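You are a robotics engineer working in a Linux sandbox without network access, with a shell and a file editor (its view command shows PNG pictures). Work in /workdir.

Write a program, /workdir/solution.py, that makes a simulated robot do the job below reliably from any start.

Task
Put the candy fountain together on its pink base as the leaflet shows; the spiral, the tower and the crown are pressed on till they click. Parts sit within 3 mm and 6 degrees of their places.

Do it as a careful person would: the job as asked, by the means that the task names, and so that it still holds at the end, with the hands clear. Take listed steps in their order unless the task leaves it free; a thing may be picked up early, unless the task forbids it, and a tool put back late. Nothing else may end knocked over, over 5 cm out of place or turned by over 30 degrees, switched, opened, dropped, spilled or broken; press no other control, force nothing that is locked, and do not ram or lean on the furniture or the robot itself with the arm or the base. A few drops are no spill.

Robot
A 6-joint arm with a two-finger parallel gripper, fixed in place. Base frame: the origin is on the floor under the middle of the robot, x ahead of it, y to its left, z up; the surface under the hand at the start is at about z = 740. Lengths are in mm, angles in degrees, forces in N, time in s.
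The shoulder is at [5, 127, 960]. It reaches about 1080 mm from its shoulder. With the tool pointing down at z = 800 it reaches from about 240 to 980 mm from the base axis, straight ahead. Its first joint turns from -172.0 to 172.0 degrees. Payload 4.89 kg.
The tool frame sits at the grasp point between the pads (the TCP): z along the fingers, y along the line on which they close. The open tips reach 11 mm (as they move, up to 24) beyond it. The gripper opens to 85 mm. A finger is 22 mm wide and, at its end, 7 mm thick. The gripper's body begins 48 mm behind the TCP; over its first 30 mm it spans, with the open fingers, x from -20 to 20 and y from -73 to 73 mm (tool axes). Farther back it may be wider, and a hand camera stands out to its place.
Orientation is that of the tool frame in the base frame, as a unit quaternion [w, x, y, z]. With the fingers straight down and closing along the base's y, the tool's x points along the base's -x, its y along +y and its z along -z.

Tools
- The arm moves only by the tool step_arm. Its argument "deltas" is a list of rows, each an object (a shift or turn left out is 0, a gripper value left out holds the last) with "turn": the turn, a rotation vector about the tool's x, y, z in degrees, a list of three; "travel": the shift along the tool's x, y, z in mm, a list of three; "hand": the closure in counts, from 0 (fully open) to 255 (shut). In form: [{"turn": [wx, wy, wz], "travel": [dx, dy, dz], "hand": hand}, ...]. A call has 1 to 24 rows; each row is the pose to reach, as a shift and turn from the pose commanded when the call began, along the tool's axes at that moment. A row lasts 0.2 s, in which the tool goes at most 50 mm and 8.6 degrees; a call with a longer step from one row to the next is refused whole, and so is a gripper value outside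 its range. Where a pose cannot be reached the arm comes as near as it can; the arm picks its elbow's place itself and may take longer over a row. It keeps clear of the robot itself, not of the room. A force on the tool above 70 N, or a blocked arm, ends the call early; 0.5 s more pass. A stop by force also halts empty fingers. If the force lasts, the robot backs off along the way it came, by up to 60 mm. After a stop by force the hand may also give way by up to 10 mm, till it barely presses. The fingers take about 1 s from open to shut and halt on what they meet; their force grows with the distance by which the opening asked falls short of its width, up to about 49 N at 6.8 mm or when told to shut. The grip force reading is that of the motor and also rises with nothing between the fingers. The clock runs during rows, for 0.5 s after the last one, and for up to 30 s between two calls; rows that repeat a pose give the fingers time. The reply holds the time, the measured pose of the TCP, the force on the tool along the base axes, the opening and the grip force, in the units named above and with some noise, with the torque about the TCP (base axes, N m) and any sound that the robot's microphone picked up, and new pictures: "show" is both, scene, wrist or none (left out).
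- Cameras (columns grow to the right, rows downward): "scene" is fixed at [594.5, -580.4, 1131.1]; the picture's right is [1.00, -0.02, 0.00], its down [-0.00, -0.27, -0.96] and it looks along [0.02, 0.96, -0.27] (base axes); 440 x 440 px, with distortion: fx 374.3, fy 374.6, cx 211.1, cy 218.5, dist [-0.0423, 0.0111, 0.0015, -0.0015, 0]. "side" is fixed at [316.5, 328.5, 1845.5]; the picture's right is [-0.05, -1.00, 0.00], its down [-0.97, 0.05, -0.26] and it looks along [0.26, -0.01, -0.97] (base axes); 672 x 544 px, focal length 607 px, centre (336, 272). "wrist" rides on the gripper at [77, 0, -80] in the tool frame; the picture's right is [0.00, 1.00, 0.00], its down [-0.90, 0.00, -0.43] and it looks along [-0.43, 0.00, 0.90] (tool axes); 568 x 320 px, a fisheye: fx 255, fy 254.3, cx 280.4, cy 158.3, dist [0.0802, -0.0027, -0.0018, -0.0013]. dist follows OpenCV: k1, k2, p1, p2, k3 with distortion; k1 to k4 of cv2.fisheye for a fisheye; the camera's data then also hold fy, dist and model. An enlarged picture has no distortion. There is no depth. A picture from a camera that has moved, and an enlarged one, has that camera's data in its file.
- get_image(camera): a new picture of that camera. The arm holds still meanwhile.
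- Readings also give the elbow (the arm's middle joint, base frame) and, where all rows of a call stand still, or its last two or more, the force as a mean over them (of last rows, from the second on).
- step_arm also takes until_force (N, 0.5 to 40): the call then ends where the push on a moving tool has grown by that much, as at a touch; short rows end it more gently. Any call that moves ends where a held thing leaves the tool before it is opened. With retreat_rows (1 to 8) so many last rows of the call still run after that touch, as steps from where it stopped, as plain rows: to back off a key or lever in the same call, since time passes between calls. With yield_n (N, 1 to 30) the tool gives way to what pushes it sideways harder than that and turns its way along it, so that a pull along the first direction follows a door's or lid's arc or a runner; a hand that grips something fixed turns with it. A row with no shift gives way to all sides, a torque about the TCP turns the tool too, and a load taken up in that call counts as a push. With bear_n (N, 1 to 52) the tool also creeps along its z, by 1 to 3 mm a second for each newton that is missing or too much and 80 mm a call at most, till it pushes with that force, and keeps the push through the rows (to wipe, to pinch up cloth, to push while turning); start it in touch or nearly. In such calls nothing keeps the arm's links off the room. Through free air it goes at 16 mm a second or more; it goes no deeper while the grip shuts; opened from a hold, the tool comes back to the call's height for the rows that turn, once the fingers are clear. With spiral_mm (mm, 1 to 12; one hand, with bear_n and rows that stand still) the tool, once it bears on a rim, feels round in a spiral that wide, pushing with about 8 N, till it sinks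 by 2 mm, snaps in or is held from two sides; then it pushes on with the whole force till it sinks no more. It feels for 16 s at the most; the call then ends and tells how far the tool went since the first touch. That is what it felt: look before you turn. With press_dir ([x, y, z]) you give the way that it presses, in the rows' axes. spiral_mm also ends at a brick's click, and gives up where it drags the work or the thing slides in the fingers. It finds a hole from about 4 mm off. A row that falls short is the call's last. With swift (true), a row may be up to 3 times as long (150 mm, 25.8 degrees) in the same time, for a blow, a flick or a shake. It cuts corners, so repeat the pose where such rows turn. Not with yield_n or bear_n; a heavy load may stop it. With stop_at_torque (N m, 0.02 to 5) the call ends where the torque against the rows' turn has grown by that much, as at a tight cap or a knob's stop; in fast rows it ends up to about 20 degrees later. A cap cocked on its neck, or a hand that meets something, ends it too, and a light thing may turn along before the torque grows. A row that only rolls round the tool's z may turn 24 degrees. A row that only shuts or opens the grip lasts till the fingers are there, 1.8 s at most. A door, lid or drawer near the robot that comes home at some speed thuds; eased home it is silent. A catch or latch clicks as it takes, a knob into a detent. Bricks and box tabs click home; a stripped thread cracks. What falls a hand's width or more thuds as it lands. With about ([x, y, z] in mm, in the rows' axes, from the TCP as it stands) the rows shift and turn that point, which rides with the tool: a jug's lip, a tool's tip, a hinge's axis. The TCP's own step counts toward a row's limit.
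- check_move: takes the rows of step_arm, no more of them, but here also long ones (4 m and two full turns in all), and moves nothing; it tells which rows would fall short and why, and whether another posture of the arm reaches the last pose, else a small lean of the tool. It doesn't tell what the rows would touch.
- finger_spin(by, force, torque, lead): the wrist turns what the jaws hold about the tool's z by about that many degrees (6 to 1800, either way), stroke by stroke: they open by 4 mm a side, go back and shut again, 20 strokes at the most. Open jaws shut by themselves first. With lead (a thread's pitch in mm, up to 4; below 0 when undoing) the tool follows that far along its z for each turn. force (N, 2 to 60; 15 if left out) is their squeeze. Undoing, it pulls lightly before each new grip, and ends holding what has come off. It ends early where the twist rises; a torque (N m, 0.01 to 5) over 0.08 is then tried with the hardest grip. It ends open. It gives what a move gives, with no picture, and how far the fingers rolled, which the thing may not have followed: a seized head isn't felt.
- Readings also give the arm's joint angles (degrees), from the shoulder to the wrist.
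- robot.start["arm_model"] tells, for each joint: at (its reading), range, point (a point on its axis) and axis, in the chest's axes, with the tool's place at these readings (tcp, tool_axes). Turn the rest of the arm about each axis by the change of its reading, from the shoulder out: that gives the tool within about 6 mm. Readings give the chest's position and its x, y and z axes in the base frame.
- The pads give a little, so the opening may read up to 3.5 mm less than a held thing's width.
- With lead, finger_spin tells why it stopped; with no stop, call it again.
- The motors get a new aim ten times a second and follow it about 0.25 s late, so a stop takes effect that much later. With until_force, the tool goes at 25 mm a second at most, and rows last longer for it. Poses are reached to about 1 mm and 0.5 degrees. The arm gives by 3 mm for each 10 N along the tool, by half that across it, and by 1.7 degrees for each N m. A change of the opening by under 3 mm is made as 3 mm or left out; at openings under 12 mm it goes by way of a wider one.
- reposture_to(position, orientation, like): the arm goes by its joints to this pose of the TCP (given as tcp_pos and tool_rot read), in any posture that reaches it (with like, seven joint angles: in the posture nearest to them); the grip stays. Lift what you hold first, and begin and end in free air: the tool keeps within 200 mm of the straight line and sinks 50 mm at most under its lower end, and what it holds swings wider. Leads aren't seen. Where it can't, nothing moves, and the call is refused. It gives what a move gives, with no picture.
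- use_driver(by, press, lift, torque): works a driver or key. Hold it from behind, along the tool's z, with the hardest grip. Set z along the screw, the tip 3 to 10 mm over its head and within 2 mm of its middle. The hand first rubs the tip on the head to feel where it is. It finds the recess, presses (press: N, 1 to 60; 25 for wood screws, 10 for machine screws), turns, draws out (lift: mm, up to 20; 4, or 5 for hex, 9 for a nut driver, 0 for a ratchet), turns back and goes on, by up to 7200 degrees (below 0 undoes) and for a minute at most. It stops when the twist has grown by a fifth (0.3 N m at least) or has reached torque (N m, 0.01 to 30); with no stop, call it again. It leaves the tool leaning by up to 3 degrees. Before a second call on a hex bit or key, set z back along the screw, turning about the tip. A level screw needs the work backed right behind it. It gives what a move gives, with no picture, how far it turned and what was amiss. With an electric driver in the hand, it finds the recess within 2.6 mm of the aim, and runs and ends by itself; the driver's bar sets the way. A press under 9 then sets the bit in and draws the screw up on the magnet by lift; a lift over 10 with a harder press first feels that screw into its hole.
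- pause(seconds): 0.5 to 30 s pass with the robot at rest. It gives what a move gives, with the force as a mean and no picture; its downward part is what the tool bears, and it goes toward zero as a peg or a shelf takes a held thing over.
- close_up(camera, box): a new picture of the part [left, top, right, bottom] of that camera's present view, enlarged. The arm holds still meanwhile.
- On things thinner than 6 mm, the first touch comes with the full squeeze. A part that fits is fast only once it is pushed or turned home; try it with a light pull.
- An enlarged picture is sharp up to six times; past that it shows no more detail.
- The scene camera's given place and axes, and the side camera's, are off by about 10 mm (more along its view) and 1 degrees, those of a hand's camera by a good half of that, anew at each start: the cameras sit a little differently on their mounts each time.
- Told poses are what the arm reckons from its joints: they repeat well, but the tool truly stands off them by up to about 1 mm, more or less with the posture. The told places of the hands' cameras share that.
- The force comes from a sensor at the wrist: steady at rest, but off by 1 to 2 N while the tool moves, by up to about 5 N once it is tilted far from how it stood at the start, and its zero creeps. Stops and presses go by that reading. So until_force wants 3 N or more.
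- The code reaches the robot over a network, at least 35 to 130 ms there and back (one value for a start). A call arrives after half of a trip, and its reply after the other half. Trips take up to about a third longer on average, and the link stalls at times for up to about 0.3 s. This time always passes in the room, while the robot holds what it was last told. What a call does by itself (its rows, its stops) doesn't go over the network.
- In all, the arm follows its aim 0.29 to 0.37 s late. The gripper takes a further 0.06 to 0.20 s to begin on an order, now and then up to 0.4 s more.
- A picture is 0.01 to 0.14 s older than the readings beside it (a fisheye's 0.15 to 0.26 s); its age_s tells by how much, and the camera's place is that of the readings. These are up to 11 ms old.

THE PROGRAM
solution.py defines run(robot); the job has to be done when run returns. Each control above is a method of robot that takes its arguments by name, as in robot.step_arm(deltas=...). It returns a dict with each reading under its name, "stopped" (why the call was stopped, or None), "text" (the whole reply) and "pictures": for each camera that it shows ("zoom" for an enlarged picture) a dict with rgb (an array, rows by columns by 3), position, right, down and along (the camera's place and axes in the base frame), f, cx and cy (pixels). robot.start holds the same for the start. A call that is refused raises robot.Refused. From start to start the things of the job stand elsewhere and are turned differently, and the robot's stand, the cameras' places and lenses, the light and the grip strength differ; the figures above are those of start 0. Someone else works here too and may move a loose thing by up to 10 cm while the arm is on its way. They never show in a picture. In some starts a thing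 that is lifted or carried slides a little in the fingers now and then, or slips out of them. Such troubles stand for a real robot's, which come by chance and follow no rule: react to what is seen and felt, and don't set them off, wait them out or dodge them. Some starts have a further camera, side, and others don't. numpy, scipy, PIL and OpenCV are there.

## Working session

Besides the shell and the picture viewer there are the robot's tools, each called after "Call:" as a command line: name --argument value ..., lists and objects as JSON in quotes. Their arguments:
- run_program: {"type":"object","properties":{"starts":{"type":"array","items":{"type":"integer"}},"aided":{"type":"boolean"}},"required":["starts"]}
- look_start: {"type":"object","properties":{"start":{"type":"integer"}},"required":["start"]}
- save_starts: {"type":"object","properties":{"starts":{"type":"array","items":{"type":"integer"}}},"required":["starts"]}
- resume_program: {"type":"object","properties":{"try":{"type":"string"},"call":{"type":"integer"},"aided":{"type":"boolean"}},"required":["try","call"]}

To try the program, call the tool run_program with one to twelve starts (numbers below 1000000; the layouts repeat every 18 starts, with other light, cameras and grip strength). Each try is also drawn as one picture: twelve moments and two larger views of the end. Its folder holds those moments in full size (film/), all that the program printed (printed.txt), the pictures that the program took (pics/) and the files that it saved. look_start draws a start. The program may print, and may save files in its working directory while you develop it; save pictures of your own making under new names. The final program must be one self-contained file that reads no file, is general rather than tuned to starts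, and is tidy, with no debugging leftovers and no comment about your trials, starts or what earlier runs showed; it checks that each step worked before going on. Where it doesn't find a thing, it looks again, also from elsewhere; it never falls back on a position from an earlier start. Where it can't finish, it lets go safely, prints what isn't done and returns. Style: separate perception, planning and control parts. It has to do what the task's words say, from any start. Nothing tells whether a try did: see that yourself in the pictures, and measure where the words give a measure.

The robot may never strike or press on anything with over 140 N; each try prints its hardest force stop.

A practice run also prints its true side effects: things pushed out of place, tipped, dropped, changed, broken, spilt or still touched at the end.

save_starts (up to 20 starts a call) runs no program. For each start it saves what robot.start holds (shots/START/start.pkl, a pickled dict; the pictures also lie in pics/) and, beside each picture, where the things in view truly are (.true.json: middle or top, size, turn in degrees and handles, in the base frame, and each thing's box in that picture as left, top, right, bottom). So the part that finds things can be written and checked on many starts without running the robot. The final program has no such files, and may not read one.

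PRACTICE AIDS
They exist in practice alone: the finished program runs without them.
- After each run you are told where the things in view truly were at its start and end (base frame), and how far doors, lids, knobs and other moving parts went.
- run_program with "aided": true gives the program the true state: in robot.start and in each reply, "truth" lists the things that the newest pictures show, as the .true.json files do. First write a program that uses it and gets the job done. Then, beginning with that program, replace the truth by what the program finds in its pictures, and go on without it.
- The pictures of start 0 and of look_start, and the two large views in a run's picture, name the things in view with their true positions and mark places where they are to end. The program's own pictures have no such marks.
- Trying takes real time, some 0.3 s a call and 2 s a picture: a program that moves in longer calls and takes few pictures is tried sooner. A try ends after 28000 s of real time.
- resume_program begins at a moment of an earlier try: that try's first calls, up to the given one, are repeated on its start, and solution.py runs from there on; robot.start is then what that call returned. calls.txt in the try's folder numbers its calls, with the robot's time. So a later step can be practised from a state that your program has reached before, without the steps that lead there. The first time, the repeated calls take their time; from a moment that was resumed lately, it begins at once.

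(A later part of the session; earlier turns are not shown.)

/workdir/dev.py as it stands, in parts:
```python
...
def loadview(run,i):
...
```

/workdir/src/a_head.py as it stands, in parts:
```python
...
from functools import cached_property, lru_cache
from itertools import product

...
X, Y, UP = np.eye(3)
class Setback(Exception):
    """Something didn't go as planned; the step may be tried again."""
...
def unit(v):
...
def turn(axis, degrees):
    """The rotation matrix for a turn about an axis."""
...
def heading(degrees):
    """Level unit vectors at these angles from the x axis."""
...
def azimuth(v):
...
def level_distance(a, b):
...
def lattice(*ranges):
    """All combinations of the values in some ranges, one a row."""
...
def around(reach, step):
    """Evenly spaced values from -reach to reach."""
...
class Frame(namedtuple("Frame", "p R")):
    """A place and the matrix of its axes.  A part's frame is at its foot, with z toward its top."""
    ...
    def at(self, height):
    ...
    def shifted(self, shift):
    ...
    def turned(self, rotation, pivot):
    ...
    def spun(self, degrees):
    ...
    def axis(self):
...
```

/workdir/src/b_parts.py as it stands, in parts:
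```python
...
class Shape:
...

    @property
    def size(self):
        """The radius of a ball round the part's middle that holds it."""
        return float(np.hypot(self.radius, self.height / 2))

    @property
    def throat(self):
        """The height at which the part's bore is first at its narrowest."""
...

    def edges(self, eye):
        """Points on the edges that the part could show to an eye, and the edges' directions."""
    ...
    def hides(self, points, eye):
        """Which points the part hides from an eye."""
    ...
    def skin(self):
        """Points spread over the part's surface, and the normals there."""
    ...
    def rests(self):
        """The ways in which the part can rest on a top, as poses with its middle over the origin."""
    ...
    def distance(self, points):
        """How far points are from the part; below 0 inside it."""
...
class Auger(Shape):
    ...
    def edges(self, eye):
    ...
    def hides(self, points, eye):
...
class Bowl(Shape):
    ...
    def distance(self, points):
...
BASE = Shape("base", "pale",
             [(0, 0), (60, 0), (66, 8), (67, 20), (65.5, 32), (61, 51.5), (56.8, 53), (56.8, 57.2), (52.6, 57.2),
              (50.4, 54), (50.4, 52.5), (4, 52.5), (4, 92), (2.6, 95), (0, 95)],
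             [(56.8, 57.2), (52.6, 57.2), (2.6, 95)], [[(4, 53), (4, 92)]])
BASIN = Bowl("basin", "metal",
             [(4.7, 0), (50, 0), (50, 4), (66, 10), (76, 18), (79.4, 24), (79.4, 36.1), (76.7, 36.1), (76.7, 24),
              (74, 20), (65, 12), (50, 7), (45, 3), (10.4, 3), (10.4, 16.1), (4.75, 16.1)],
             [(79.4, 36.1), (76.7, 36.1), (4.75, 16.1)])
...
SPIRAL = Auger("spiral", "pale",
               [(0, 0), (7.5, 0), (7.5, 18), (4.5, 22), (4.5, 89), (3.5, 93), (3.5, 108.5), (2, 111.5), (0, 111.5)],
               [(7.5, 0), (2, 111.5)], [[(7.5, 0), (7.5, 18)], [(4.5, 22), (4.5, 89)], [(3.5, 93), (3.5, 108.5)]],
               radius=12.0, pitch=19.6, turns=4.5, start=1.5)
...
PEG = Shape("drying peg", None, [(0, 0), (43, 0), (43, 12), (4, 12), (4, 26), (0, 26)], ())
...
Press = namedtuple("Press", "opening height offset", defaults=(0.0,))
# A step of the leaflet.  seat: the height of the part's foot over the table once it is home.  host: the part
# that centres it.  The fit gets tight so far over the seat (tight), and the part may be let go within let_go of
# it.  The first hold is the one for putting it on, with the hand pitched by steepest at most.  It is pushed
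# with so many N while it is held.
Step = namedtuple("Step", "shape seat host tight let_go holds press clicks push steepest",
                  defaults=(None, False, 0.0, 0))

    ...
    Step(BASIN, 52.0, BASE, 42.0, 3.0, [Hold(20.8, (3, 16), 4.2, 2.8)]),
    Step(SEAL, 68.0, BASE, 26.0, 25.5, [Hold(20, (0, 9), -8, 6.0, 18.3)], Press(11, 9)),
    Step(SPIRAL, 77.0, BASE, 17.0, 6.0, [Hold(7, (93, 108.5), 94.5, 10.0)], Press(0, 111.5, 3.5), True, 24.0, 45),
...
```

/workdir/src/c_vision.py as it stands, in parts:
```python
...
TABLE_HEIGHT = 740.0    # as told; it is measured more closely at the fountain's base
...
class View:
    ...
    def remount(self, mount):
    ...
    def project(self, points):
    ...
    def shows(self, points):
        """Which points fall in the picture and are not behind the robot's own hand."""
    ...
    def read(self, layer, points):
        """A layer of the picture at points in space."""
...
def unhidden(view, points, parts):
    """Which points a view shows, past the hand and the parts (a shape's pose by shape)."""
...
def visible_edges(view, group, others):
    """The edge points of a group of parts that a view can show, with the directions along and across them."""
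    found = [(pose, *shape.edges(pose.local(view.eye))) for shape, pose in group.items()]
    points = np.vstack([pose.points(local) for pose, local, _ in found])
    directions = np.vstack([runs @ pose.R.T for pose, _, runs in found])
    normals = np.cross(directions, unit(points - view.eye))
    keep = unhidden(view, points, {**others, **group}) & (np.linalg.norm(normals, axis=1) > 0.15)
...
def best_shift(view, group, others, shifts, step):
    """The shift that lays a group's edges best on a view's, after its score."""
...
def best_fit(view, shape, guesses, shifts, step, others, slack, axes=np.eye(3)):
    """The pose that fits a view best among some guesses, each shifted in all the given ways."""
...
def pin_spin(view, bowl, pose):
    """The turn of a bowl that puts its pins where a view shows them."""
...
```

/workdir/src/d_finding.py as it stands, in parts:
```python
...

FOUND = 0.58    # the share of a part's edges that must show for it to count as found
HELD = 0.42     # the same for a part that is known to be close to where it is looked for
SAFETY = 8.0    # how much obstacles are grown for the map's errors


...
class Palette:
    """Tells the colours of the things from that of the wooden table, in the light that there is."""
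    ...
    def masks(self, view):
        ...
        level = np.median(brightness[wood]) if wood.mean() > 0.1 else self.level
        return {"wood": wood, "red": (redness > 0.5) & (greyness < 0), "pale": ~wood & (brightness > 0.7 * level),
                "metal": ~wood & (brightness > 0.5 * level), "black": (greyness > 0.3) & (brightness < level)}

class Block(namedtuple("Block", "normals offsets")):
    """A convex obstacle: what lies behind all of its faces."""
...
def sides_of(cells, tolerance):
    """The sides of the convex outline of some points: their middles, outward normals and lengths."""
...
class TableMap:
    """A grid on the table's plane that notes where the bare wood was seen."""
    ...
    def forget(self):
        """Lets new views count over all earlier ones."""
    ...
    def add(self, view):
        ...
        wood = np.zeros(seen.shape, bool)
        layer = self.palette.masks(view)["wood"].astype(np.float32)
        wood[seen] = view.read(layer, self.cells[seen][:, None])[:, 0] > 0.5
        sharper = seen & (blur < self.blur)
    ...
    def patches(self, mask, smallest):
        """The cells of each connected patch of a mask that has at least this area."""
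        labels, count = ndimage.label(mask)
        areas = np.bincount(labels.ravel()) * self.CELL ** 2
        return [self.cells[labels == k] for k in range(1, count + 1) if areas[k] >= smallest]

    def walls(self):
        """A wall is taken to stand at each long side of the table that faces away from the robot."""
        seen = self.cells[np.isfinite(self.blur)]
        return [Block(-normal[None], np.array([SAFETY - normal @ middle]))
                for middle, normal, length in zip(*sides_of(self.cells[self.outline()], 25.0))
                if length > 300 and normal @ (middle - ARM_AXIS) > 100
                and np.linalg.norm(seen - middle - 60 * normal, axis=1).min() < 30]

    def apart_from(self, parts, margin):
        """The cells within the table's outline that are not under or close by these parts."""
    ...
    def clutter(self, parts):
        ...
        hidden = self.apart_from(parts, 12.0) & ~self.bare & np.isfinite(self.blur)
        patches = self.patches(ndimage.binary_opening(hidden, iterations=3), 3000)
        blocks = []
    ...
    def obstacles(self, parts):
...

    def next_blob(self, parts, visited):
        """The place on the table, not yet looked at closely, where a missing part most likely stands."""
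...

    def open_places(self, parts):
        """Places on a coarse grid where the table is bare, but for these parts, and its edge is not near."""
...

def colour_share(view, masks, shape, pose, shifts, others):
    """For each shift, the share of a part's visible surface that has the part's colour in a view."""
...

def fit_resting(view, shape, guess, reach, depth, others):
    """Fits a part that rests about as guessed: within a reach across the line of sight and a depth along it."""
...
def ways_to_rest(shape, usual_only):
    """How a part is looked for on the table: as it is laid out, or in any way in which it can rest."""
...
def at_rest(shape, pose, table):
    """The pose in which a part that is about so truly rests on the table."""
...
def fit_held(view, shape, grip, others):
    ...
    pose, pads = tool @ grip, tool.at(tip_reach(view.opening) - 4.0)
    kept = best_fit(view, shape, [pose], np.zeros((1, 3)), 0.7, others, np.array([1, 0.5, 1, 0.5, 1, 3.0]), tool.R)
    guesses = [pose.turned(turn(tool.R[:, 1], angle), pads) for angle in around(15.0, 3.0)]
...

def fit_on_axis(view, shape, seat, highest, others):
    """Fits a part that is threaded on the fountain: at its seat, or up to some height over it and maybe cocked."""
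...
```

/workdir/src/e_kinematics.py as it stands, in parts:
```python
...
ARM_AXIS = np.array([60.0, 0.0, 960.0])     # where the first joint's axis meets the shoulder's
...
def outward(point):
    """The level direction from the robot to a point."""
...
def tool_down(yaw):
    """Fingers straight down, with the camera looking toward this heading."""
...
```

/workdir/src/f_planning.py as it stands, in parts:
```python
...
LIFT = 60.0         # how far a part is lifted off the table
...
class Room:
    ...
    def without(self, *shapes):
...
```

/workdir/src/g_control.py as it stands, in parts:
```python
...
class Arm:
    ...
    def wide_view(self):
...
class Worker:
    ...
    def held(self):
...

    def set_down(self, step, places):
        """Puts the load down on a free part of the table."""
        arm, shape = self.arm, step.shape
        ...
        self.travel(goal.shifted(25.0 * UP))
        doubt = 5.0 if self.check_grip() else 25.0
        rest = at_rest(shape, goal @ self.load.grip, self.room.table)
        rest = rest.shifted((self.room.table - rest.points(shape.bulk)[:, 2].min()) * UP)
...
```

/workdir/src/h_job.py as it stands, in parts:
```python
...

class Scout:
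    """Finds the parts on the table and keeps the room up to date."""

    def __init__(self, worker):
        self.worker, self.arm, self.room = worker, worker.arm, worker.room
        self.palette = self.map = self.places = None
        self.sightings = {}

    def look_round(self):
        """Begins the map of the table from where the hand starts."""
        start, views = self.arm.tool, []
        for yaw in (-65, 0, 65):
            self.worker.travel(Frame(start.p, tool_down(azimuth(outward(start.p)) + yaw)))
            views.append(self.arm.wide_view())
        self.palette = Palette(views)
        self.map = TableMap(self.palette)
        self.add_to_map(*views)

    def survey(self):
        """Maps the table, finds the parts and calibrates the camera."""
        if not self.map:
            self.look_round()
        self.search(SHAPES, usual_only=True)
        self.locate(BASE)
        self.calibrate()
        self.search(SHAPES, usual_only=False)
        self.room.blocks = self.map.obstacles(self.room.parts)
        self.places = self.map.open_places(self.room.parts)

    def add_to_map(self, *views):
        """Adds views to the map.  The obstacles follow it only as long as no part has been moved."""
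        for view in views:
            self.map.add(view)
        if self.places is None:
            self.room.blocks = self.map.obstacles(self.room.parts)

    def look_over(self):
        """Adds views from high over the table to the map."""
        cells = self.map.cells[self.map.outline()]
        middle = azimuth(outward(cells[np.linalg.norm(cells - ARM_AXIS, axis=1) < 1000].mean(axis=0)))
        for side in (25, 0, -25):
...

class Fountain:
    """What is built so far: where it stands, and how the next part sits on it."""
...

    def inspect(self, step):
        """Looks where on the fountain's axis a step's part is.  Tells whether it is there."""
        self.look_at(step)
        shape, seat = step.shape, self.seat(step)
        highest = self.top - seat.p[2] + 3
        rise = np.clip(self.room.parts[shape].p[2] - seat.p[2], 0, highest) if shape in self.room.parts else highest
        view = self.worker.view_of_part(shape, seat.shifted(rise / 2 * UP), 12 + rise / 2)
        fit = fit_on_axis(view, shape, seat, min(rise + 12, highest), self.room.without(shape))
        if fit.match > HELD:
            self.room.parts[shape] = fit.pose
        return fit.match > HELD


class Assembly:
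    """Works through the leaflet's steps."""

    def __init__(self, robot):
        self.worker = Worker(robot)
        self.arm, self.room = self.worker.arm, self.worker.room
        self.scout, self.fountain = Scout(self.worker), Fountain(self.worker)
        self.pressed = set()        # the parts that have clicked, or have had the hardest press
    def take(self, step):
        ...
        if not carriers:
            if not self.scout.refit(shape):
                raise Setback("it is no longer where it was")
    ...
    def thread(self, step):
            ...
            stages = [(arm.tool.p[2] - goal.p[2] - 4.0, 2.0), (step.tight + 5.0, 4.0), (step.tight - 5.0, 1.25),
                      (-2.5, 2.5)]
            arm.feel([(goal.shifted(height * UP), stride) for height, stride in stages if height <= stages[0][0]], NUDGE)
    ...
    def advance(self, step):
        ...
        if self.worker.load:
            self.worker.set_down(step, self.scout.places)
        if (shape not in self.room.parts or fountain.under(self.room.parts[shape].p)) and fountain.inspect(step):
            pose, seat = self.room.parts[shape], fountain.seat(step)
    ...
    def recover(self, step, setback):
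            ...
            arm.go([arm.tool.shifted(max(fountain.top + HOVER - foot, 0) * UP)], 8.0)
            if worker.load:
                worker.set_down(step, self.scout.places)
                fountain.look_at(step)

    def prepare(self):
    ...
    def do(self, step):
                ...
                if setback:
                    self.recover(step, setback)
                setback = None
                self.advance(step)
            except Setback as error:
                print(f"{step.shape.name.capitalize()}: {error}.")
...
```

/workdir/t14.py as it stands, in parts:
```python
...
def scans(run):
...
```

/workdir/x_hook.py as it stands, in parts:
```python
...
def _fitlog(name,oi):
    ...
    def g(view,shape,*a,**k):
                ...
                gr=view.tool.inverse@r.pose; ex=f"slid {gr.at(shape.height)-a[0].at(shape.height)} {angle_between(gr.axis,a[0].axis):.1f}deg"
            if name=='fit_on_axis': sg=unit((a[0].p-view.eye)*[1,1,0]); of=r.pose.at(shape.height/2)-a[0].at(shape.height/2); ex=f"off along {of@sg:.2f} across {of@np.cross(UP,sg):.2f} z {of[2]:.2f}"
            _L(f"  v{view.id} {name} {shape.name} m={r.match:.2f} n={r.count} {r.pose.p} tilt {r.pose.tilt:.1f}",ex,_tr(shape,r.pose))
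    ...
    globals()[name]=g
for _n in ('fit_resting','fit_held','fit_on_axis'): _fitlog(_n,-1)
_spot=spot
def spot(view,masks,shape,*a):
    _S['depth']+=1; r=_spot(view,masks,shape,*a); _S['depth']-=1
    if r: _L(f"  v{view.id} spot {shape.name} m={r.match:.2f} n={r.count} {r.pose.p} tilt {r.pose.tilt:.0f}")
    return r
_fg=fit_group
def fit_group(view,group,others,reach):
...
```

View /workdir/view/a.png

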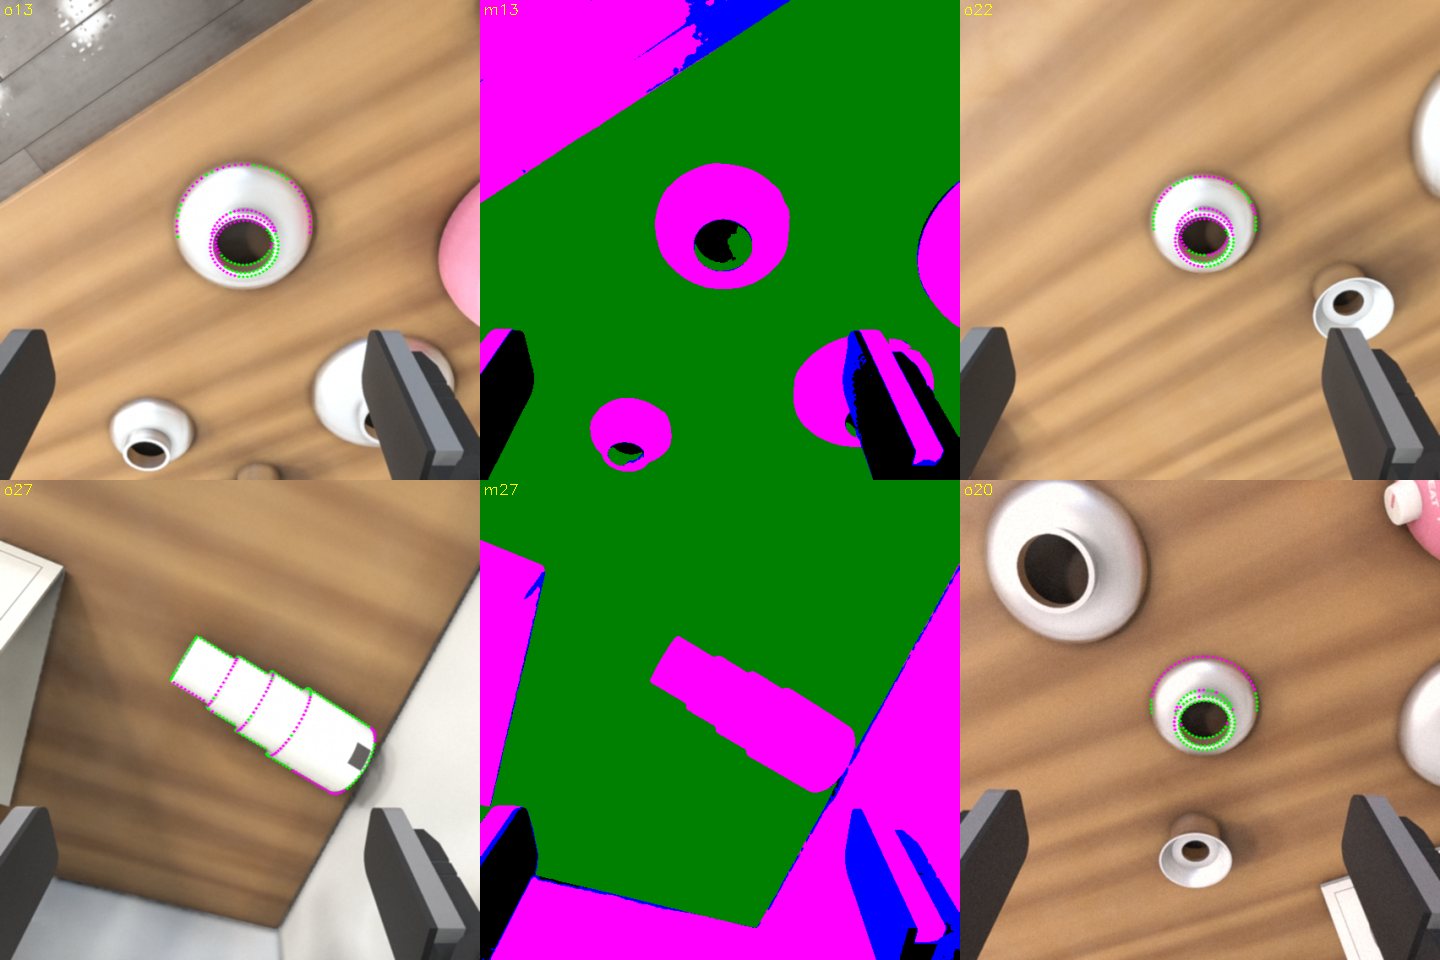

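```bash
cd /workdir && python3 - <<'EOF'
p='/workdir/src/d_finding.py'; s=open(p).read()
i=s.index("def colour_share"); j=s.index("def fit_resting")
s=s[:i]+'''def colour_share(view, masks, shape, pose, others, shifts=NO_SHIFT):
    """For each shift, the share of a part's visible surface that has the part's colour in a view."""
    points, normals = pose.points(shape.skin[0]), shape.skin[1] @ pose.R.T
    sight = unit(view.eye - points)
    facing = (normals * sight).sum(axis=1)
    mirrored = 2 * facing * normals[:, 2] - sight[:, 2]
    keep = (facing > 0.3) & (mirrored > (0.2 if shape.colour == "metal" else -1.0))     # metal may mirror the wood
    keep[keep] = unhidden(view, points[keep], {**others, shape: pose})
    if keep.sum() < 3:
        return np.zeros(len(shifts))
    return view.read(masks[shape.colour], points[keep][::keep.sum() // 32 + 1] + shifts[:, None]).mean(axis=1)


def wood_share(view, masks, shape, pose, others, shifts=NO_SHIFT):
    """For each shift, the share of bare wood in what shows just outside a part's outline."""
    points = pose.points(shape.bulk)
    corners = points[cv2.convexHull(view.project(points).astype(np.float32), returnPoints=False)[:, 0]]
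    runs = np.roll(corners, -1, axis=0) - corners
    outs = np.cross(runs, unit(corners - view.eye))
    ends = np.r_[0.0, np.cumsum(np.linalg.norm(outs, axis=1))]
    shares, sides = np.modf(np.interp(np.linspace(0, ends[-1], 40, endpoint=False), ends, np.arange(len(ends))))
    sides = sides.astype(int)
    halo = corners[sides] + shares[:, None] * runs[sides] + 4.0 * unit(outs[sides])
    behind = view.eye + (halo - view.eye) * (TABLE_HEIGHT - view.eye[2]) / (halo[:, 2:] - view.eye[2])
    halo = halo[unhidden(view, behind, others)]
    if len(halo) < 8:
        return np.zeros(len(shifts))
    return view.read(masks["wood"], halo + shifts[:, None]).mean(axis=1)


def stands_there(view, masks, shape, fit, others):
    """Whether a fit on the table is the part: the less its edges show, the better its outline has to agree."""
    colour, wood = (share(view, masks, shape, fit.pose, others)[0] for share in (colour_share, wood_share))
    if fit.match > SURE:
        return fit.count > 25 and colour > 0.65 and wood > 0.35
    return fit.match > LIKELY and fit.count > 25 and colour > 0.8 and wood > 0.7


def spot(view, masks, shape, rests, place, depth, others):
    """Looks for a part that rests, in one of some ways, near a place on the table, whose depth is in some doubt."""
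    step = 2.0 if shape.size > 25 else 1.5
    shifts = lattice(around(110.0, step), around(110.0, step), [0.0])
    for other, pose in others.items():
        shifts = shifts[other.distance(pose.local(place + shifts + 5 * UP)) > 0.5 * shape.radius]
    ranked = []
    for rest in rests:
        for yaw in range(0, 360, 10) if 5 < rest.tilt < 175 else [0]:
            guess = Frame(place, turn(UP, yaw)) @ rest
            colour = colour_share(view, masks, shape, guess, {}, shifts)
            likely, colour = shifts[colour > 0.6], colour[colour > 0.6]
            if len(likely):
                outline = colour + wood_share(view, masks, shape, guess, {}, likely)
                likely = likely[outline > outline.max() - 0.2]
                score, shift = best_shift(view, {shape: guess}, {}, likely, step)
                ranked.append((score + outline.max(), guess.shifted(shift)))
    fits = []
    for score, guess in sorted(ranked, key=lambda entry: -entry[0])[:4]:
        if score > 1.25:
            fit = fit_resting(view, shape, guess, 8.0 if shape.height > 100 else 3.0, depth, others)
            fits += [fit] * stands_there(view, masks, shape, fit, others)
    return max(fits, key=lambda fit: fit.match, default=None)


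'''+s[j:]
s=s.replace('''FOUND = 0.58    # the share of a part's edges that must show for it to count as found
HELD = 0.42     # the same for a part that is known to be close to where it is looked for
SAFETY = 8.0    # how much obstacles are grown for the map's errors
''','''SURE = 0.58     # the share of a part's edges that must show for it to count as found
LIKELY = 0.42   # the same where more speaks for it than its edges
SAFETY = 8.0    # how much obstacles are grown for the map's errors
NO_SHIFT = np.zeros((1, 3))
''')
s=s.replace('''        return {"wood": wood, "red": (redness > 0.5) & (greyness < 0), "pale": ~wood & (brightness > 0.7 * level),
                "metal": ~wood & (brightness > 0.5 * level), "black": (greyness > 0.3) & (brightness < level)}''','''        masks = {"wood": wood, "red": (redness > 0.5) & (greyness < 0), "pale": ~wood & (brightness > 0.7 * level),
                 "metal": ~wood & (brightness > 0.5 * level), "black": (greyness > 0.3) & (brightness < level)}
        return {colour: mask.astype(np.float32) for colour, mask in masks.items()}''')
s=s.replace('''        layer = self.palette.masks(view)["wood"].astype(np.float32)
        wood[seen] = view.read(layer, self.cells[seen][:, None])[:, 0] > 0.5''','''        wood[seen] = view.read(self.palette.masks(view)["wood"], self.cells[seen][:, None])[:, 0] > 0.5''')
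s=s.replace("best_fit(view, shape, [pose], np.zeros((1, 3)), 0.7","best_fit(view, shape, [pose], NO_SHIFT, 0.7")
s=s.replace('''        seen = self.cells[np.isfinite(self.blur)]
        return [Block(-normal[None], np.array([SAFETY - normal @ middle]))
                for middle, normal, length in zip(*sides_of(self.cells[self.outline()], 25.0))
                if length > 300 and normal @ (middle - ARM_AXIS) > 100
                and np.linalg.norm(seen - middle - 60 * normal, axis=1).min() < 30]''','''        seen, walls = self.cells[np.isfinite(self.blur)], []
        for middle, normal, length in zip(*sides_of(self.cells[self.outline()], 25.0)):
            beyond = (seen - middle) @ np.array([normal, np.cross(normal, UP)]).T
            ends_there = (np.abs(beyond - [35, 0]) < [15, length / 2]).all(axis=1).sum() * self.CELL ** 2 > 9 * length
            if length > 300 and normal @ (middle - ARM_AXIS) > 100 and ends_there:
                walls.append(Block(-normal[None], np.array([SAFETY - normal @ middle])))
        return walls''')
i=s.index("    def next_blob"); j=s.index("    def open_places")
s=s[:i]+'''    def next_blob(self, parts, visited, smallest):
        """The place, not yet looked at closely, where a missing part of at least this area most likely stands."""
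        open_cells = self.apart_from(parts, 15.0) & self.covered
        open_cells &= np.linalg.norm((self.cells - ARM_AXIS)[..., :2], axis=2) < 1150
        behind = np.zeros(open_cells.shape, bool)
        for shape, pose in parts.items():
            behind[open_cells] |= shape.hides(pose.local(self.cells[open_cells]), pose.local(self.eyes[open_cells]))
        open_cells &= ~ndimage.binary_dilation(behind, iterations=3)
        inland = ndimage.distance_transform_edt(self.outline()) * self.CELL
        places = []
        for patch in self.patches(open_cells, smallest):
            cells = self.cells[patch]
            unlikely = np.ptp(cells, axis=0).max() > 260 or inland[patch].max() < 40
            for place in visited:
                cells = cells[np.linalg.norm(cells - place, axis=1) > 65]
            if len(cells) * self.CELL ** 2 >= smallest:
                nearest = cells[np.linalg.norm(cells - ARM_AXIS, axis=1).argmin()]
                place = cells[np.linalg.norm(cells - nearest, axis=1) < (90 if unlikely else 180)].mean(axis=0)
                places.append((level_distance(place, ARM_AXIS) + 600 * unlikely, place))
        return min(places, key=lambda entry: entry[0])[1] if places else None

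'''+s[j:]
s=s.replace('''        """The cells of each connected patch of a mask that has at least this area."""''','''        """Each connected patch of a mask that has at least this area."""''')
s=s.replace("return [self.cells[labels == k] for k in","return [labels == k for k in")
s=s.replace("patches = self.patches(ndimage.binary_opening(hidden, iterations=3), 3000)","patches = [self.cells[patch] for patch in self.patches(ndimage.binary_opening(hidden, iterations=3), 3000)]")
i=s.index("def fit_on_axis")
s=s[:i]+'''def fit_seated(view, shape, seat, others):
    """Fits a part at its seat's height.  A part that sits higher shows off the axis."""
    return best_fit(view, shape, [seat.spun(spin) for spin in shape.spins], lattice([-1, 0, 1], [-1, 0, 1], [0]), 1.0,
                    others, np.array([1, 1, 0.01, 1.5, 1.5, 8.0]))


def fit_threaded(view, shape, seat, highest, others):
    """Fits a part that is threaded on the fountain up to some height over its seat, and maybe cocked."""
    leans = [np.eye(3)] + [turn(heading(way), lean) for way in range(0, 360, 45) for lean in (5, 10, 16)]
    guesses = [seat.spun(spin).turned(lean, seat.at(shape.height / 2))
               for spin in shape.spins[::2] for lean in (leans[:9] if shape.height > 100 else leans)]
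    shifts = lattice(around(4.5, 1.5), around(4.5, 1.5), np.arange(0.0, highest, 1.5))
    return best_fit(view, shape, guesses, shifts, 1.5, others, np.array([2, 2, 2, 4, 4, 15.0]))
'''
open(p,'w').write(s)

p='/workdir/src/c_vision.py'; s=open(p).read()
s=s.replace('''    found = [(pose, *shape.edges(pose.local(view.eye))) for shape, pose in group.items()]
    points = np.vstack([pose.points(local) for pose, local, _ in found])
    directions = np.vstack([runs @ pose.R.T for pose, _, runs in found])
''','''    found = []
    for shape, pose in group.items():
        local, runs = shape.edges(pose.local(view.eye))
        mirroring = (shape.colour == "metal") & (pose.points(local)[:, 2] < TABLE_HEIGHT + 6)
        found.append((pose.points(local[~mirroring]), runs[~mirroring] @ pose.R.T))
    points, directions = map(np.vstack, zip(*found))
''')
open(p,'w').write(s)

p='/workdir/src/b_parts.py'; s=open(p).read()
s=s.replace('''    @property
    def throat(self):''','''    @property
    def least_area(self):
        """Less than the part covers of the table, however it rests."""
        return min(1.5 * self.radius ** 2, 0.3 * self.radius * self.height + (self.height < 100) * 1e6)

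    @property
    def throat(self):''') if False else s
s=s.replace('''The fit gets tight so far over the seat (tight), and the part may be let go within let_go of
# it.  The first hold is the one for putting it on, with the hand pitched by steepest at most.  It is pushed
# with so many N while it is held.
Step = namedtuple("Step", "shape seat host tight let_go holds press clicks push steepest",
                  defaults=(None, False, 0.0, 0))''','''The fit gets tight so far over the seat (tight); the part is lowered to deepest, and may be
# let go from let_go on.  The first hold is the one for putting it on, with the hand pitched by steepest at most.
# It is pushed with so many N while it is held.
Step = namedtuple("Step", "shape seat host tight let_go holds press clicks push steepest deepest",
                  defaults=(None, False, 0.0, 0, -2.5))''')
s=s.replace("Press(11, 9)),","Press(11, 9), deepest=21.0),")
open(p,'w').write(s)

p='/workdir/src/g_control.py'; s=open(p).read()
s=s.replace("HELD","LIKELY")
s=s.replace('''    def set_down(self, step, places):
        """Puts the load down on a free part of the table."""''','''    def set_down(self, step, places, doubt):
        """Puts the load down on a free part of the table.  It may touch so much higher than expected."""''')
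s=s.replace("        doubt = 5.0 if self.check_grip() else 25.0\n","        self.check_grip()\n")
open(p,'w').write(s)

p='/workdir/src/h_job.py'; s=open(p).read()
s=s.replace("HELD","LIKELY")
i=s.index("class Scout"); j=s.index("class Fountain")
s=s[:i]+'''class Scout:
    """Finds the parts on the table and keeps the room up to date."""

    def __init__(self, worker):
        self.worker, self.arm, self.room = worker, worker.arm, worker.room
        self.palette = self.map = self.places = None
        self.views = []         # those on the map while the survey lasts
        self.depth = 12.0       # how far the camera's place may be off along its view
        self.yaws = cycle((55, -55, 0))

    def survey(self):
        """Maps the table, calibrates the camera at the fountain's base and finds the parts."""
        if not self.map:
            self.look_round()
        self.look_over()
        self.search([BASE])
        self.locate(BASE)
        self.calibrate()
        self.search(SHAPES)
        self.search_anew(SHAPES)
        self.room.blocks = self.map.obstacles(self.room.parts)
        self.places = self.map.open_places(self.room.parts)

    def look_round(self):
        """Begins the map from where the hand starts."""
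        start, views = self.arm.tool, []
        for yaw in (-65, 0, 65):
            self.worker.travel(Frame(start.p, tool_down(azimuth(outward(start.p)) + yaw)))
            views.append(self.arm.wide_view())
        self.palette = Palette(views)
        self.map = TableMap(self.palette)
        self.add_to_map(views)

    def look_over(self, yaw=0.0):
        """Adds views from high over the table to the map."""
        cells = self.map.cells[self.map.outline()]
        middle = azimuth(outward(cells[np.linalg.norm(cells - ARM_AXIS, axis=1) < 1000].mean(axis=0)))
        for side in (25, 0, -25):
            with suppress(Setback):
                self.worker.face(ARM_AXIS * [1, 1, 0] + 760 * heading(middle + side) + self.room.table * UP, 520, 65, yaw)
                self.add_to_map([self.arm.wide_view()])

    def add_to_map(self, views):
        """Adds views to the map.  The obstacles follow it only while the survey lasts."""
        for view in views:
            self.map.add(view)
        if self.places is None:
            self.views += views
            self.room.blocks = self.map.obstacles(self.room.parts)

    def calibrate(self):
        """Measures the camera's mount and the table's height at the base, and draws the map anew."""
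        base, views = Frame(self.room.parts[BASE].p, np.eye(3)), []
        for outlook in CALIBRATION_VIEWS:
            with suppress(Setback):
                self.worker.face(base.at(60), *outlook)
                views.append(self.arm.view_of(base.at(60), 85))
        mount, base, misses = calibrate(views, BASE, base)
        if len(misses) < 6 or np.median(misses) > 0.6:
            raise Setback("the views of the base don't agree")
        self.arm.mount, self.room.table, self.room.parts[BASE], self.depth = mount, base.p[2], base, 0.0
        views, self.views, self.map = self.views, [], TableMap(self.palette)
        for view in views:
            view.remount(mount)
        self.add_to_map(views)

    def missing(self, shapes):
        return [shape for shape in shapes if shape not in self.room.parts]

    def search(self, shapes, yaw=0.0, usual_only=True):
        """Looks closely at what the map can't account for, till these parts are found."""
        visited = []
        while (missing := self.missing(shapes)) and len(visited) < 6 + 2 * len(shapes):
            place = self.map.next_blob(self.room.parts, visited, min(shape.radius for shape in missing) ** 2)
            if place is None:
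                return
            visited.append(place)
            with suppress(Setback):
                self.scan(place, missing, yaw, usual_only)

    def search_anew(self, shapes):
        """Searches the table afresh and from another side for those of some parts that are missing."""
        if self.missing(shapes):
            yaw = next(self.yaws)
            self.map.forget()
            self.look_over(yaw / 2)
            self.search(self.missing(shapes), yaw, usual_only=False)

    def scan(self, place, shapes, yaw=0.0, usual_only=False):
        """Looks for some parts round a place on the table."""
        place = place * [1, 1, 0] + self.room.table * UP
        self.worker.face(place, 300, 65, yaw)
        view = self.arm.view_of(place + 15 * UP, 150)
        self.add_to_map([view])
        masks = self.palette.masks(view)
        for shape in shapes:
            fit = spot(view, masks, shape, ways_to_rest(shape, usual_only), place, self.depth, self.others(shape))
            if fit:
                self.confirm(shape, fit.pose, 2.0)

    def others(self, shape):
        return self.room.without(shape, *[PEG] * (shape is SPIRAL))

    def confirm(self, shape, guess, reach):
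        """Fits a part on the table in a picture from where the hand is.  Tells whether it is about as guessed."""
        view = self.worker.view_of_part(shape, guess, reach + 8.0)
        fit = fit_resting(view, shape, guess, reach, self.depth, self.others(shape))
        if not stands_there(view, self.palette.masks(view), shape, fit, self.others(shape)):
            return False
        self.room.parts[shape] = fit.pose
        if shape is SPIRAL and fit.pose.tilt < 20 and fit.pose.p[2] > self.room.table + 3:
            self.room.parts[PEG] = Frame(fit.pose.p * [1, 1, 0] + self.room.table * UP, np.eye(3))
        return True

    def still_there(self, shape):
        return self.confirm(shape, at_rest(shape, self.room.parts[shape], self.room.table), 6.0)

    def locate(self, shape):
        """Makes sure where a part is on the table: where it was last, round there, or anywhere."""
        if shape in self.room.parts:
            place = self.room.parts[shape].at(shape.height / 2)
            self.worker.face(place, 210 + 1.2 * shape.size)
            if not self.still_there(shape):
                del self.room.parts[shape]
                self.scan(place, [shape])
        self.search_anew([shape])
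        if shape not in self.room.parts:
            raise Setback(f"the {shape.name} wasn't found")
        if shape is BASIN and self.room.parts[BASIN].tilt < 20:
            pose = self.room.parts[BASIN]
            self.room.parts[BASIN] = pose.spun(pin_spin(self.arm.view_of(pose.at(10), 45), BASIN, pose))


'''+s[j:]
i=s.index("    def inspect"); j=s.index("class Assembly")
s=s[:i]+'''    def inspect(self, step):
        """Looks where on the fountain's axis a step's part is.  Tells whether it is there."""
        self.look_at(step)
        shape, seat, others = step.shape, self.seat(step), self.room.without(step.shape)
        view = self.worker.view_of_part(shape, seat, 12.0)
        fit = fit_seated(view, shape, seat, others)
        if fit.match < SURE or level_distance(fit.pose.at(shape.height / 2), seat.p) > 1.8:
            highest = self.top - seat.p[2] + 3
            view = self.worker.view_of_part(shape, seat.shifted(highest / 2 * UP), 8 + highest / 2)
            fit = fit_threaded(view, shape, seat, highest, others)
        there = fit.match > LIKELY and colour_share(view, self.scout.palette.masks(view), shape, fit.pose, others) > 0.5
        if there:
            self.room.parts[shape] = fit.pose
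        return there


'''+s[j:]
s=s.replace('''    def __init__(self, worker):
        self.worker, self.arm, self.room = worker, worker.arm, worker.room
        self.built = [BASE]''','''    def __init__(self, worker, scout):
        self.worker, self.arm, self.room, self.scout = worker, worker.arm, worker.room, scout
        self.built = [BASE]''')
s=s.replace("self.scout, self.fountain = Scout(self.worker), Fountain(self.worker)","self.scout = Scout(self.worker)\n        self.fountain = Fountain(self.worker, self.scout)")
s=s.replace("if not self.scout.refit(shape):","if not self.scout.still_there(shape):")
s=s.replace("(-2.5, 2.5)]","(step.deepest, 2.5)]")
s=s.replace("self.worker.set_down(step, self.scout.places)\n        if (shape","self.worker.set_down(step, self.scout.places, 6.0)\n        if (shape")
s=s.replace('''            if worker.load:
                worker.set_down(step, self.scout.places)
                fountain.look_at(step)
''','''        if worker.load:
            worker.set_down(step, self.scout.places, LIFT)
            fountain.look_at(step)
''')
s=s.replace('''            self.recover(step, setback)
            if self.worker.load:
                self.worker.set_down(step, self.scout.places)
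''','''            self.recover(step, setback)
''')
open(p,'w').write(s)
p='/workdir/src/a_head.py'; s=open(p).read()
s=s.replace("import product","import cycle, product")
open(p,'w').write(s)
p='/workdir/x_hook.py'; s=open(p).read()
s=s.replace("('fit_resting','fit_held','fit_on_axis')","('fit_resting','fit_held','fit_seated','fit_threaded')").replace("name=='fit_on_axis'","name in('fit_seated','fit_threaded')")
s=s.replace('''    if r: _L(f"  v{view.id} spot {shape.name} m={r.match:.2f} n={r.count} {r.pose.p} tilt {r.pose.tilt:.0f}")
''','')
s=s.replace("_fg=fit_group",'''_st=stands_there
def stands_there(view,masks,shape,fit,others):
    r=_st(view,masks,shape,fit,others)
    if _S['depth']==0 and (not r or fit.match<SURE): _L(f"  stands {r} colour {colour_share(view,masks,shape,fit.pose,others)[0]:.2f} wood {wood_share(view,masks,shape,fit.pose,others)[0]:.2f}")
    return r
_fg=fit_group''')
open(p,'w').write(s)
EOF
cat > t15.py <<'EOF'
"""offline detector test on all scan views: python3 t15.py runs..."""
from t14 import *
for run in sys.argv[1:]:
    pal=Palette([loadview(run,i) for i in (1,2,3)])
    n=len(glob.glob(f'runs/{run}/v*.pkl')); last=loadview(run,n); mount=last.d['mount']; table=last.d['table']
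    T0=time.time(); good=[]
    for i,place in scans(run):
        v=loadview(run,i)
        if v.d['load'] or v.picture.get('model')=='fisheye' and False: continue
        v.remount(mount); masks=pal.masks(v); place=place*[1,1,0]+table*UP
        for sh in SHAPES:
            t=truth_of(v,sh)
            if t and t['foot_top_z'][0]>760: continue
            f=spot(v,masks,sh,ways_to_rest(sh,True),place,0.0,{})
            near=t and level_distance(t['centre'],place)<90 and v.shows(np.array([t['centre']]))[0]
            if f:
                e=np.linalg.norm(f.pose.at(sh.height/2)-t['centre']) if t else 99
                if e>5.5: print(run,i,'FALSE',sh.name,'m %.2f n %d e %.0f'%(f.match,f.count,e),f.pose.p)
                else: good.append(f"{sh.name[:3]}{f.match:.2f}")
            elif near: print(run,i,'MISS',sh.name,'d %.0f'%level_distance(t['centre'],place))
    print(run,' '.join(sorted(good)),'%.0fs'%(time.time()-T0))
EOF
python3 t15.py 020_start121 > /tmp/a.txt & python3 t15.py 020_start122 018_start0 > /tmp/b.txt; wait; cat /tmp/a.txt /tmp/b.txt
```

```text
Traceback (most recent call last):
  File "/workdir/t15.py", line 14, in <module>
    f=spot(v,masks,sh,ways_to_rest(sh,True),place,0.0,{})
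  File "/workdir/src/d_finding.py", line 237, in spot
    fits += [fit] * stands_there(view, masks, shape, fit, others)
            ~~~~~~^~~~~~~~~~~~~~~~~~~~~~~~~~~~~~~~~~~~~~~~~~~~~~~
TypeError: can't multiply sequence by non-int of type 'numpy.bool'
Traceback (most recent call last):
  File "/workdir/t15.py", line 14, in <module>
    f=spot(v,masks,sh,ways_to_rest(sh,True),place,0.0,{})
  File "/workdir/src/d_finding.py", line 237, in spot
    fits += [fit] * stands_there(view, masks, shape, fit, others)
            ~~~~~~^~~~~~~~~~~~~~~~~~~~~~~~~~~~~~~~~~~~~~~~~~~~~~~
TypeError: can't multiply sequence by non-int of type 'numpy.bool'
```

```bash
cd /workdir && ls && wc -l src/*.py
```

```text
build.py
dev.py
lib0.py
mont.py
mount0.npy
mount14.npy
pics
runs
shots
solution.py
src
start0
t1.py
t10.py
t11.py
t12.py
t13.py
t14.py
t15.py
t2.py
t3.py
t4.py
t5.py
t6.py
t7.py
t8.py
t9.py
view
x_hook.py
x_pano.py
x_track.py
  112 src/a_head.py
  249 src/b_parts.py
  230 src/c_vision.py
  297 src/d_finding.py
   73 src/e_kinematics.py
  238 src/f_planning.py
  178 src/g_control.py
  397 src/h_job.py
 1774 total
```

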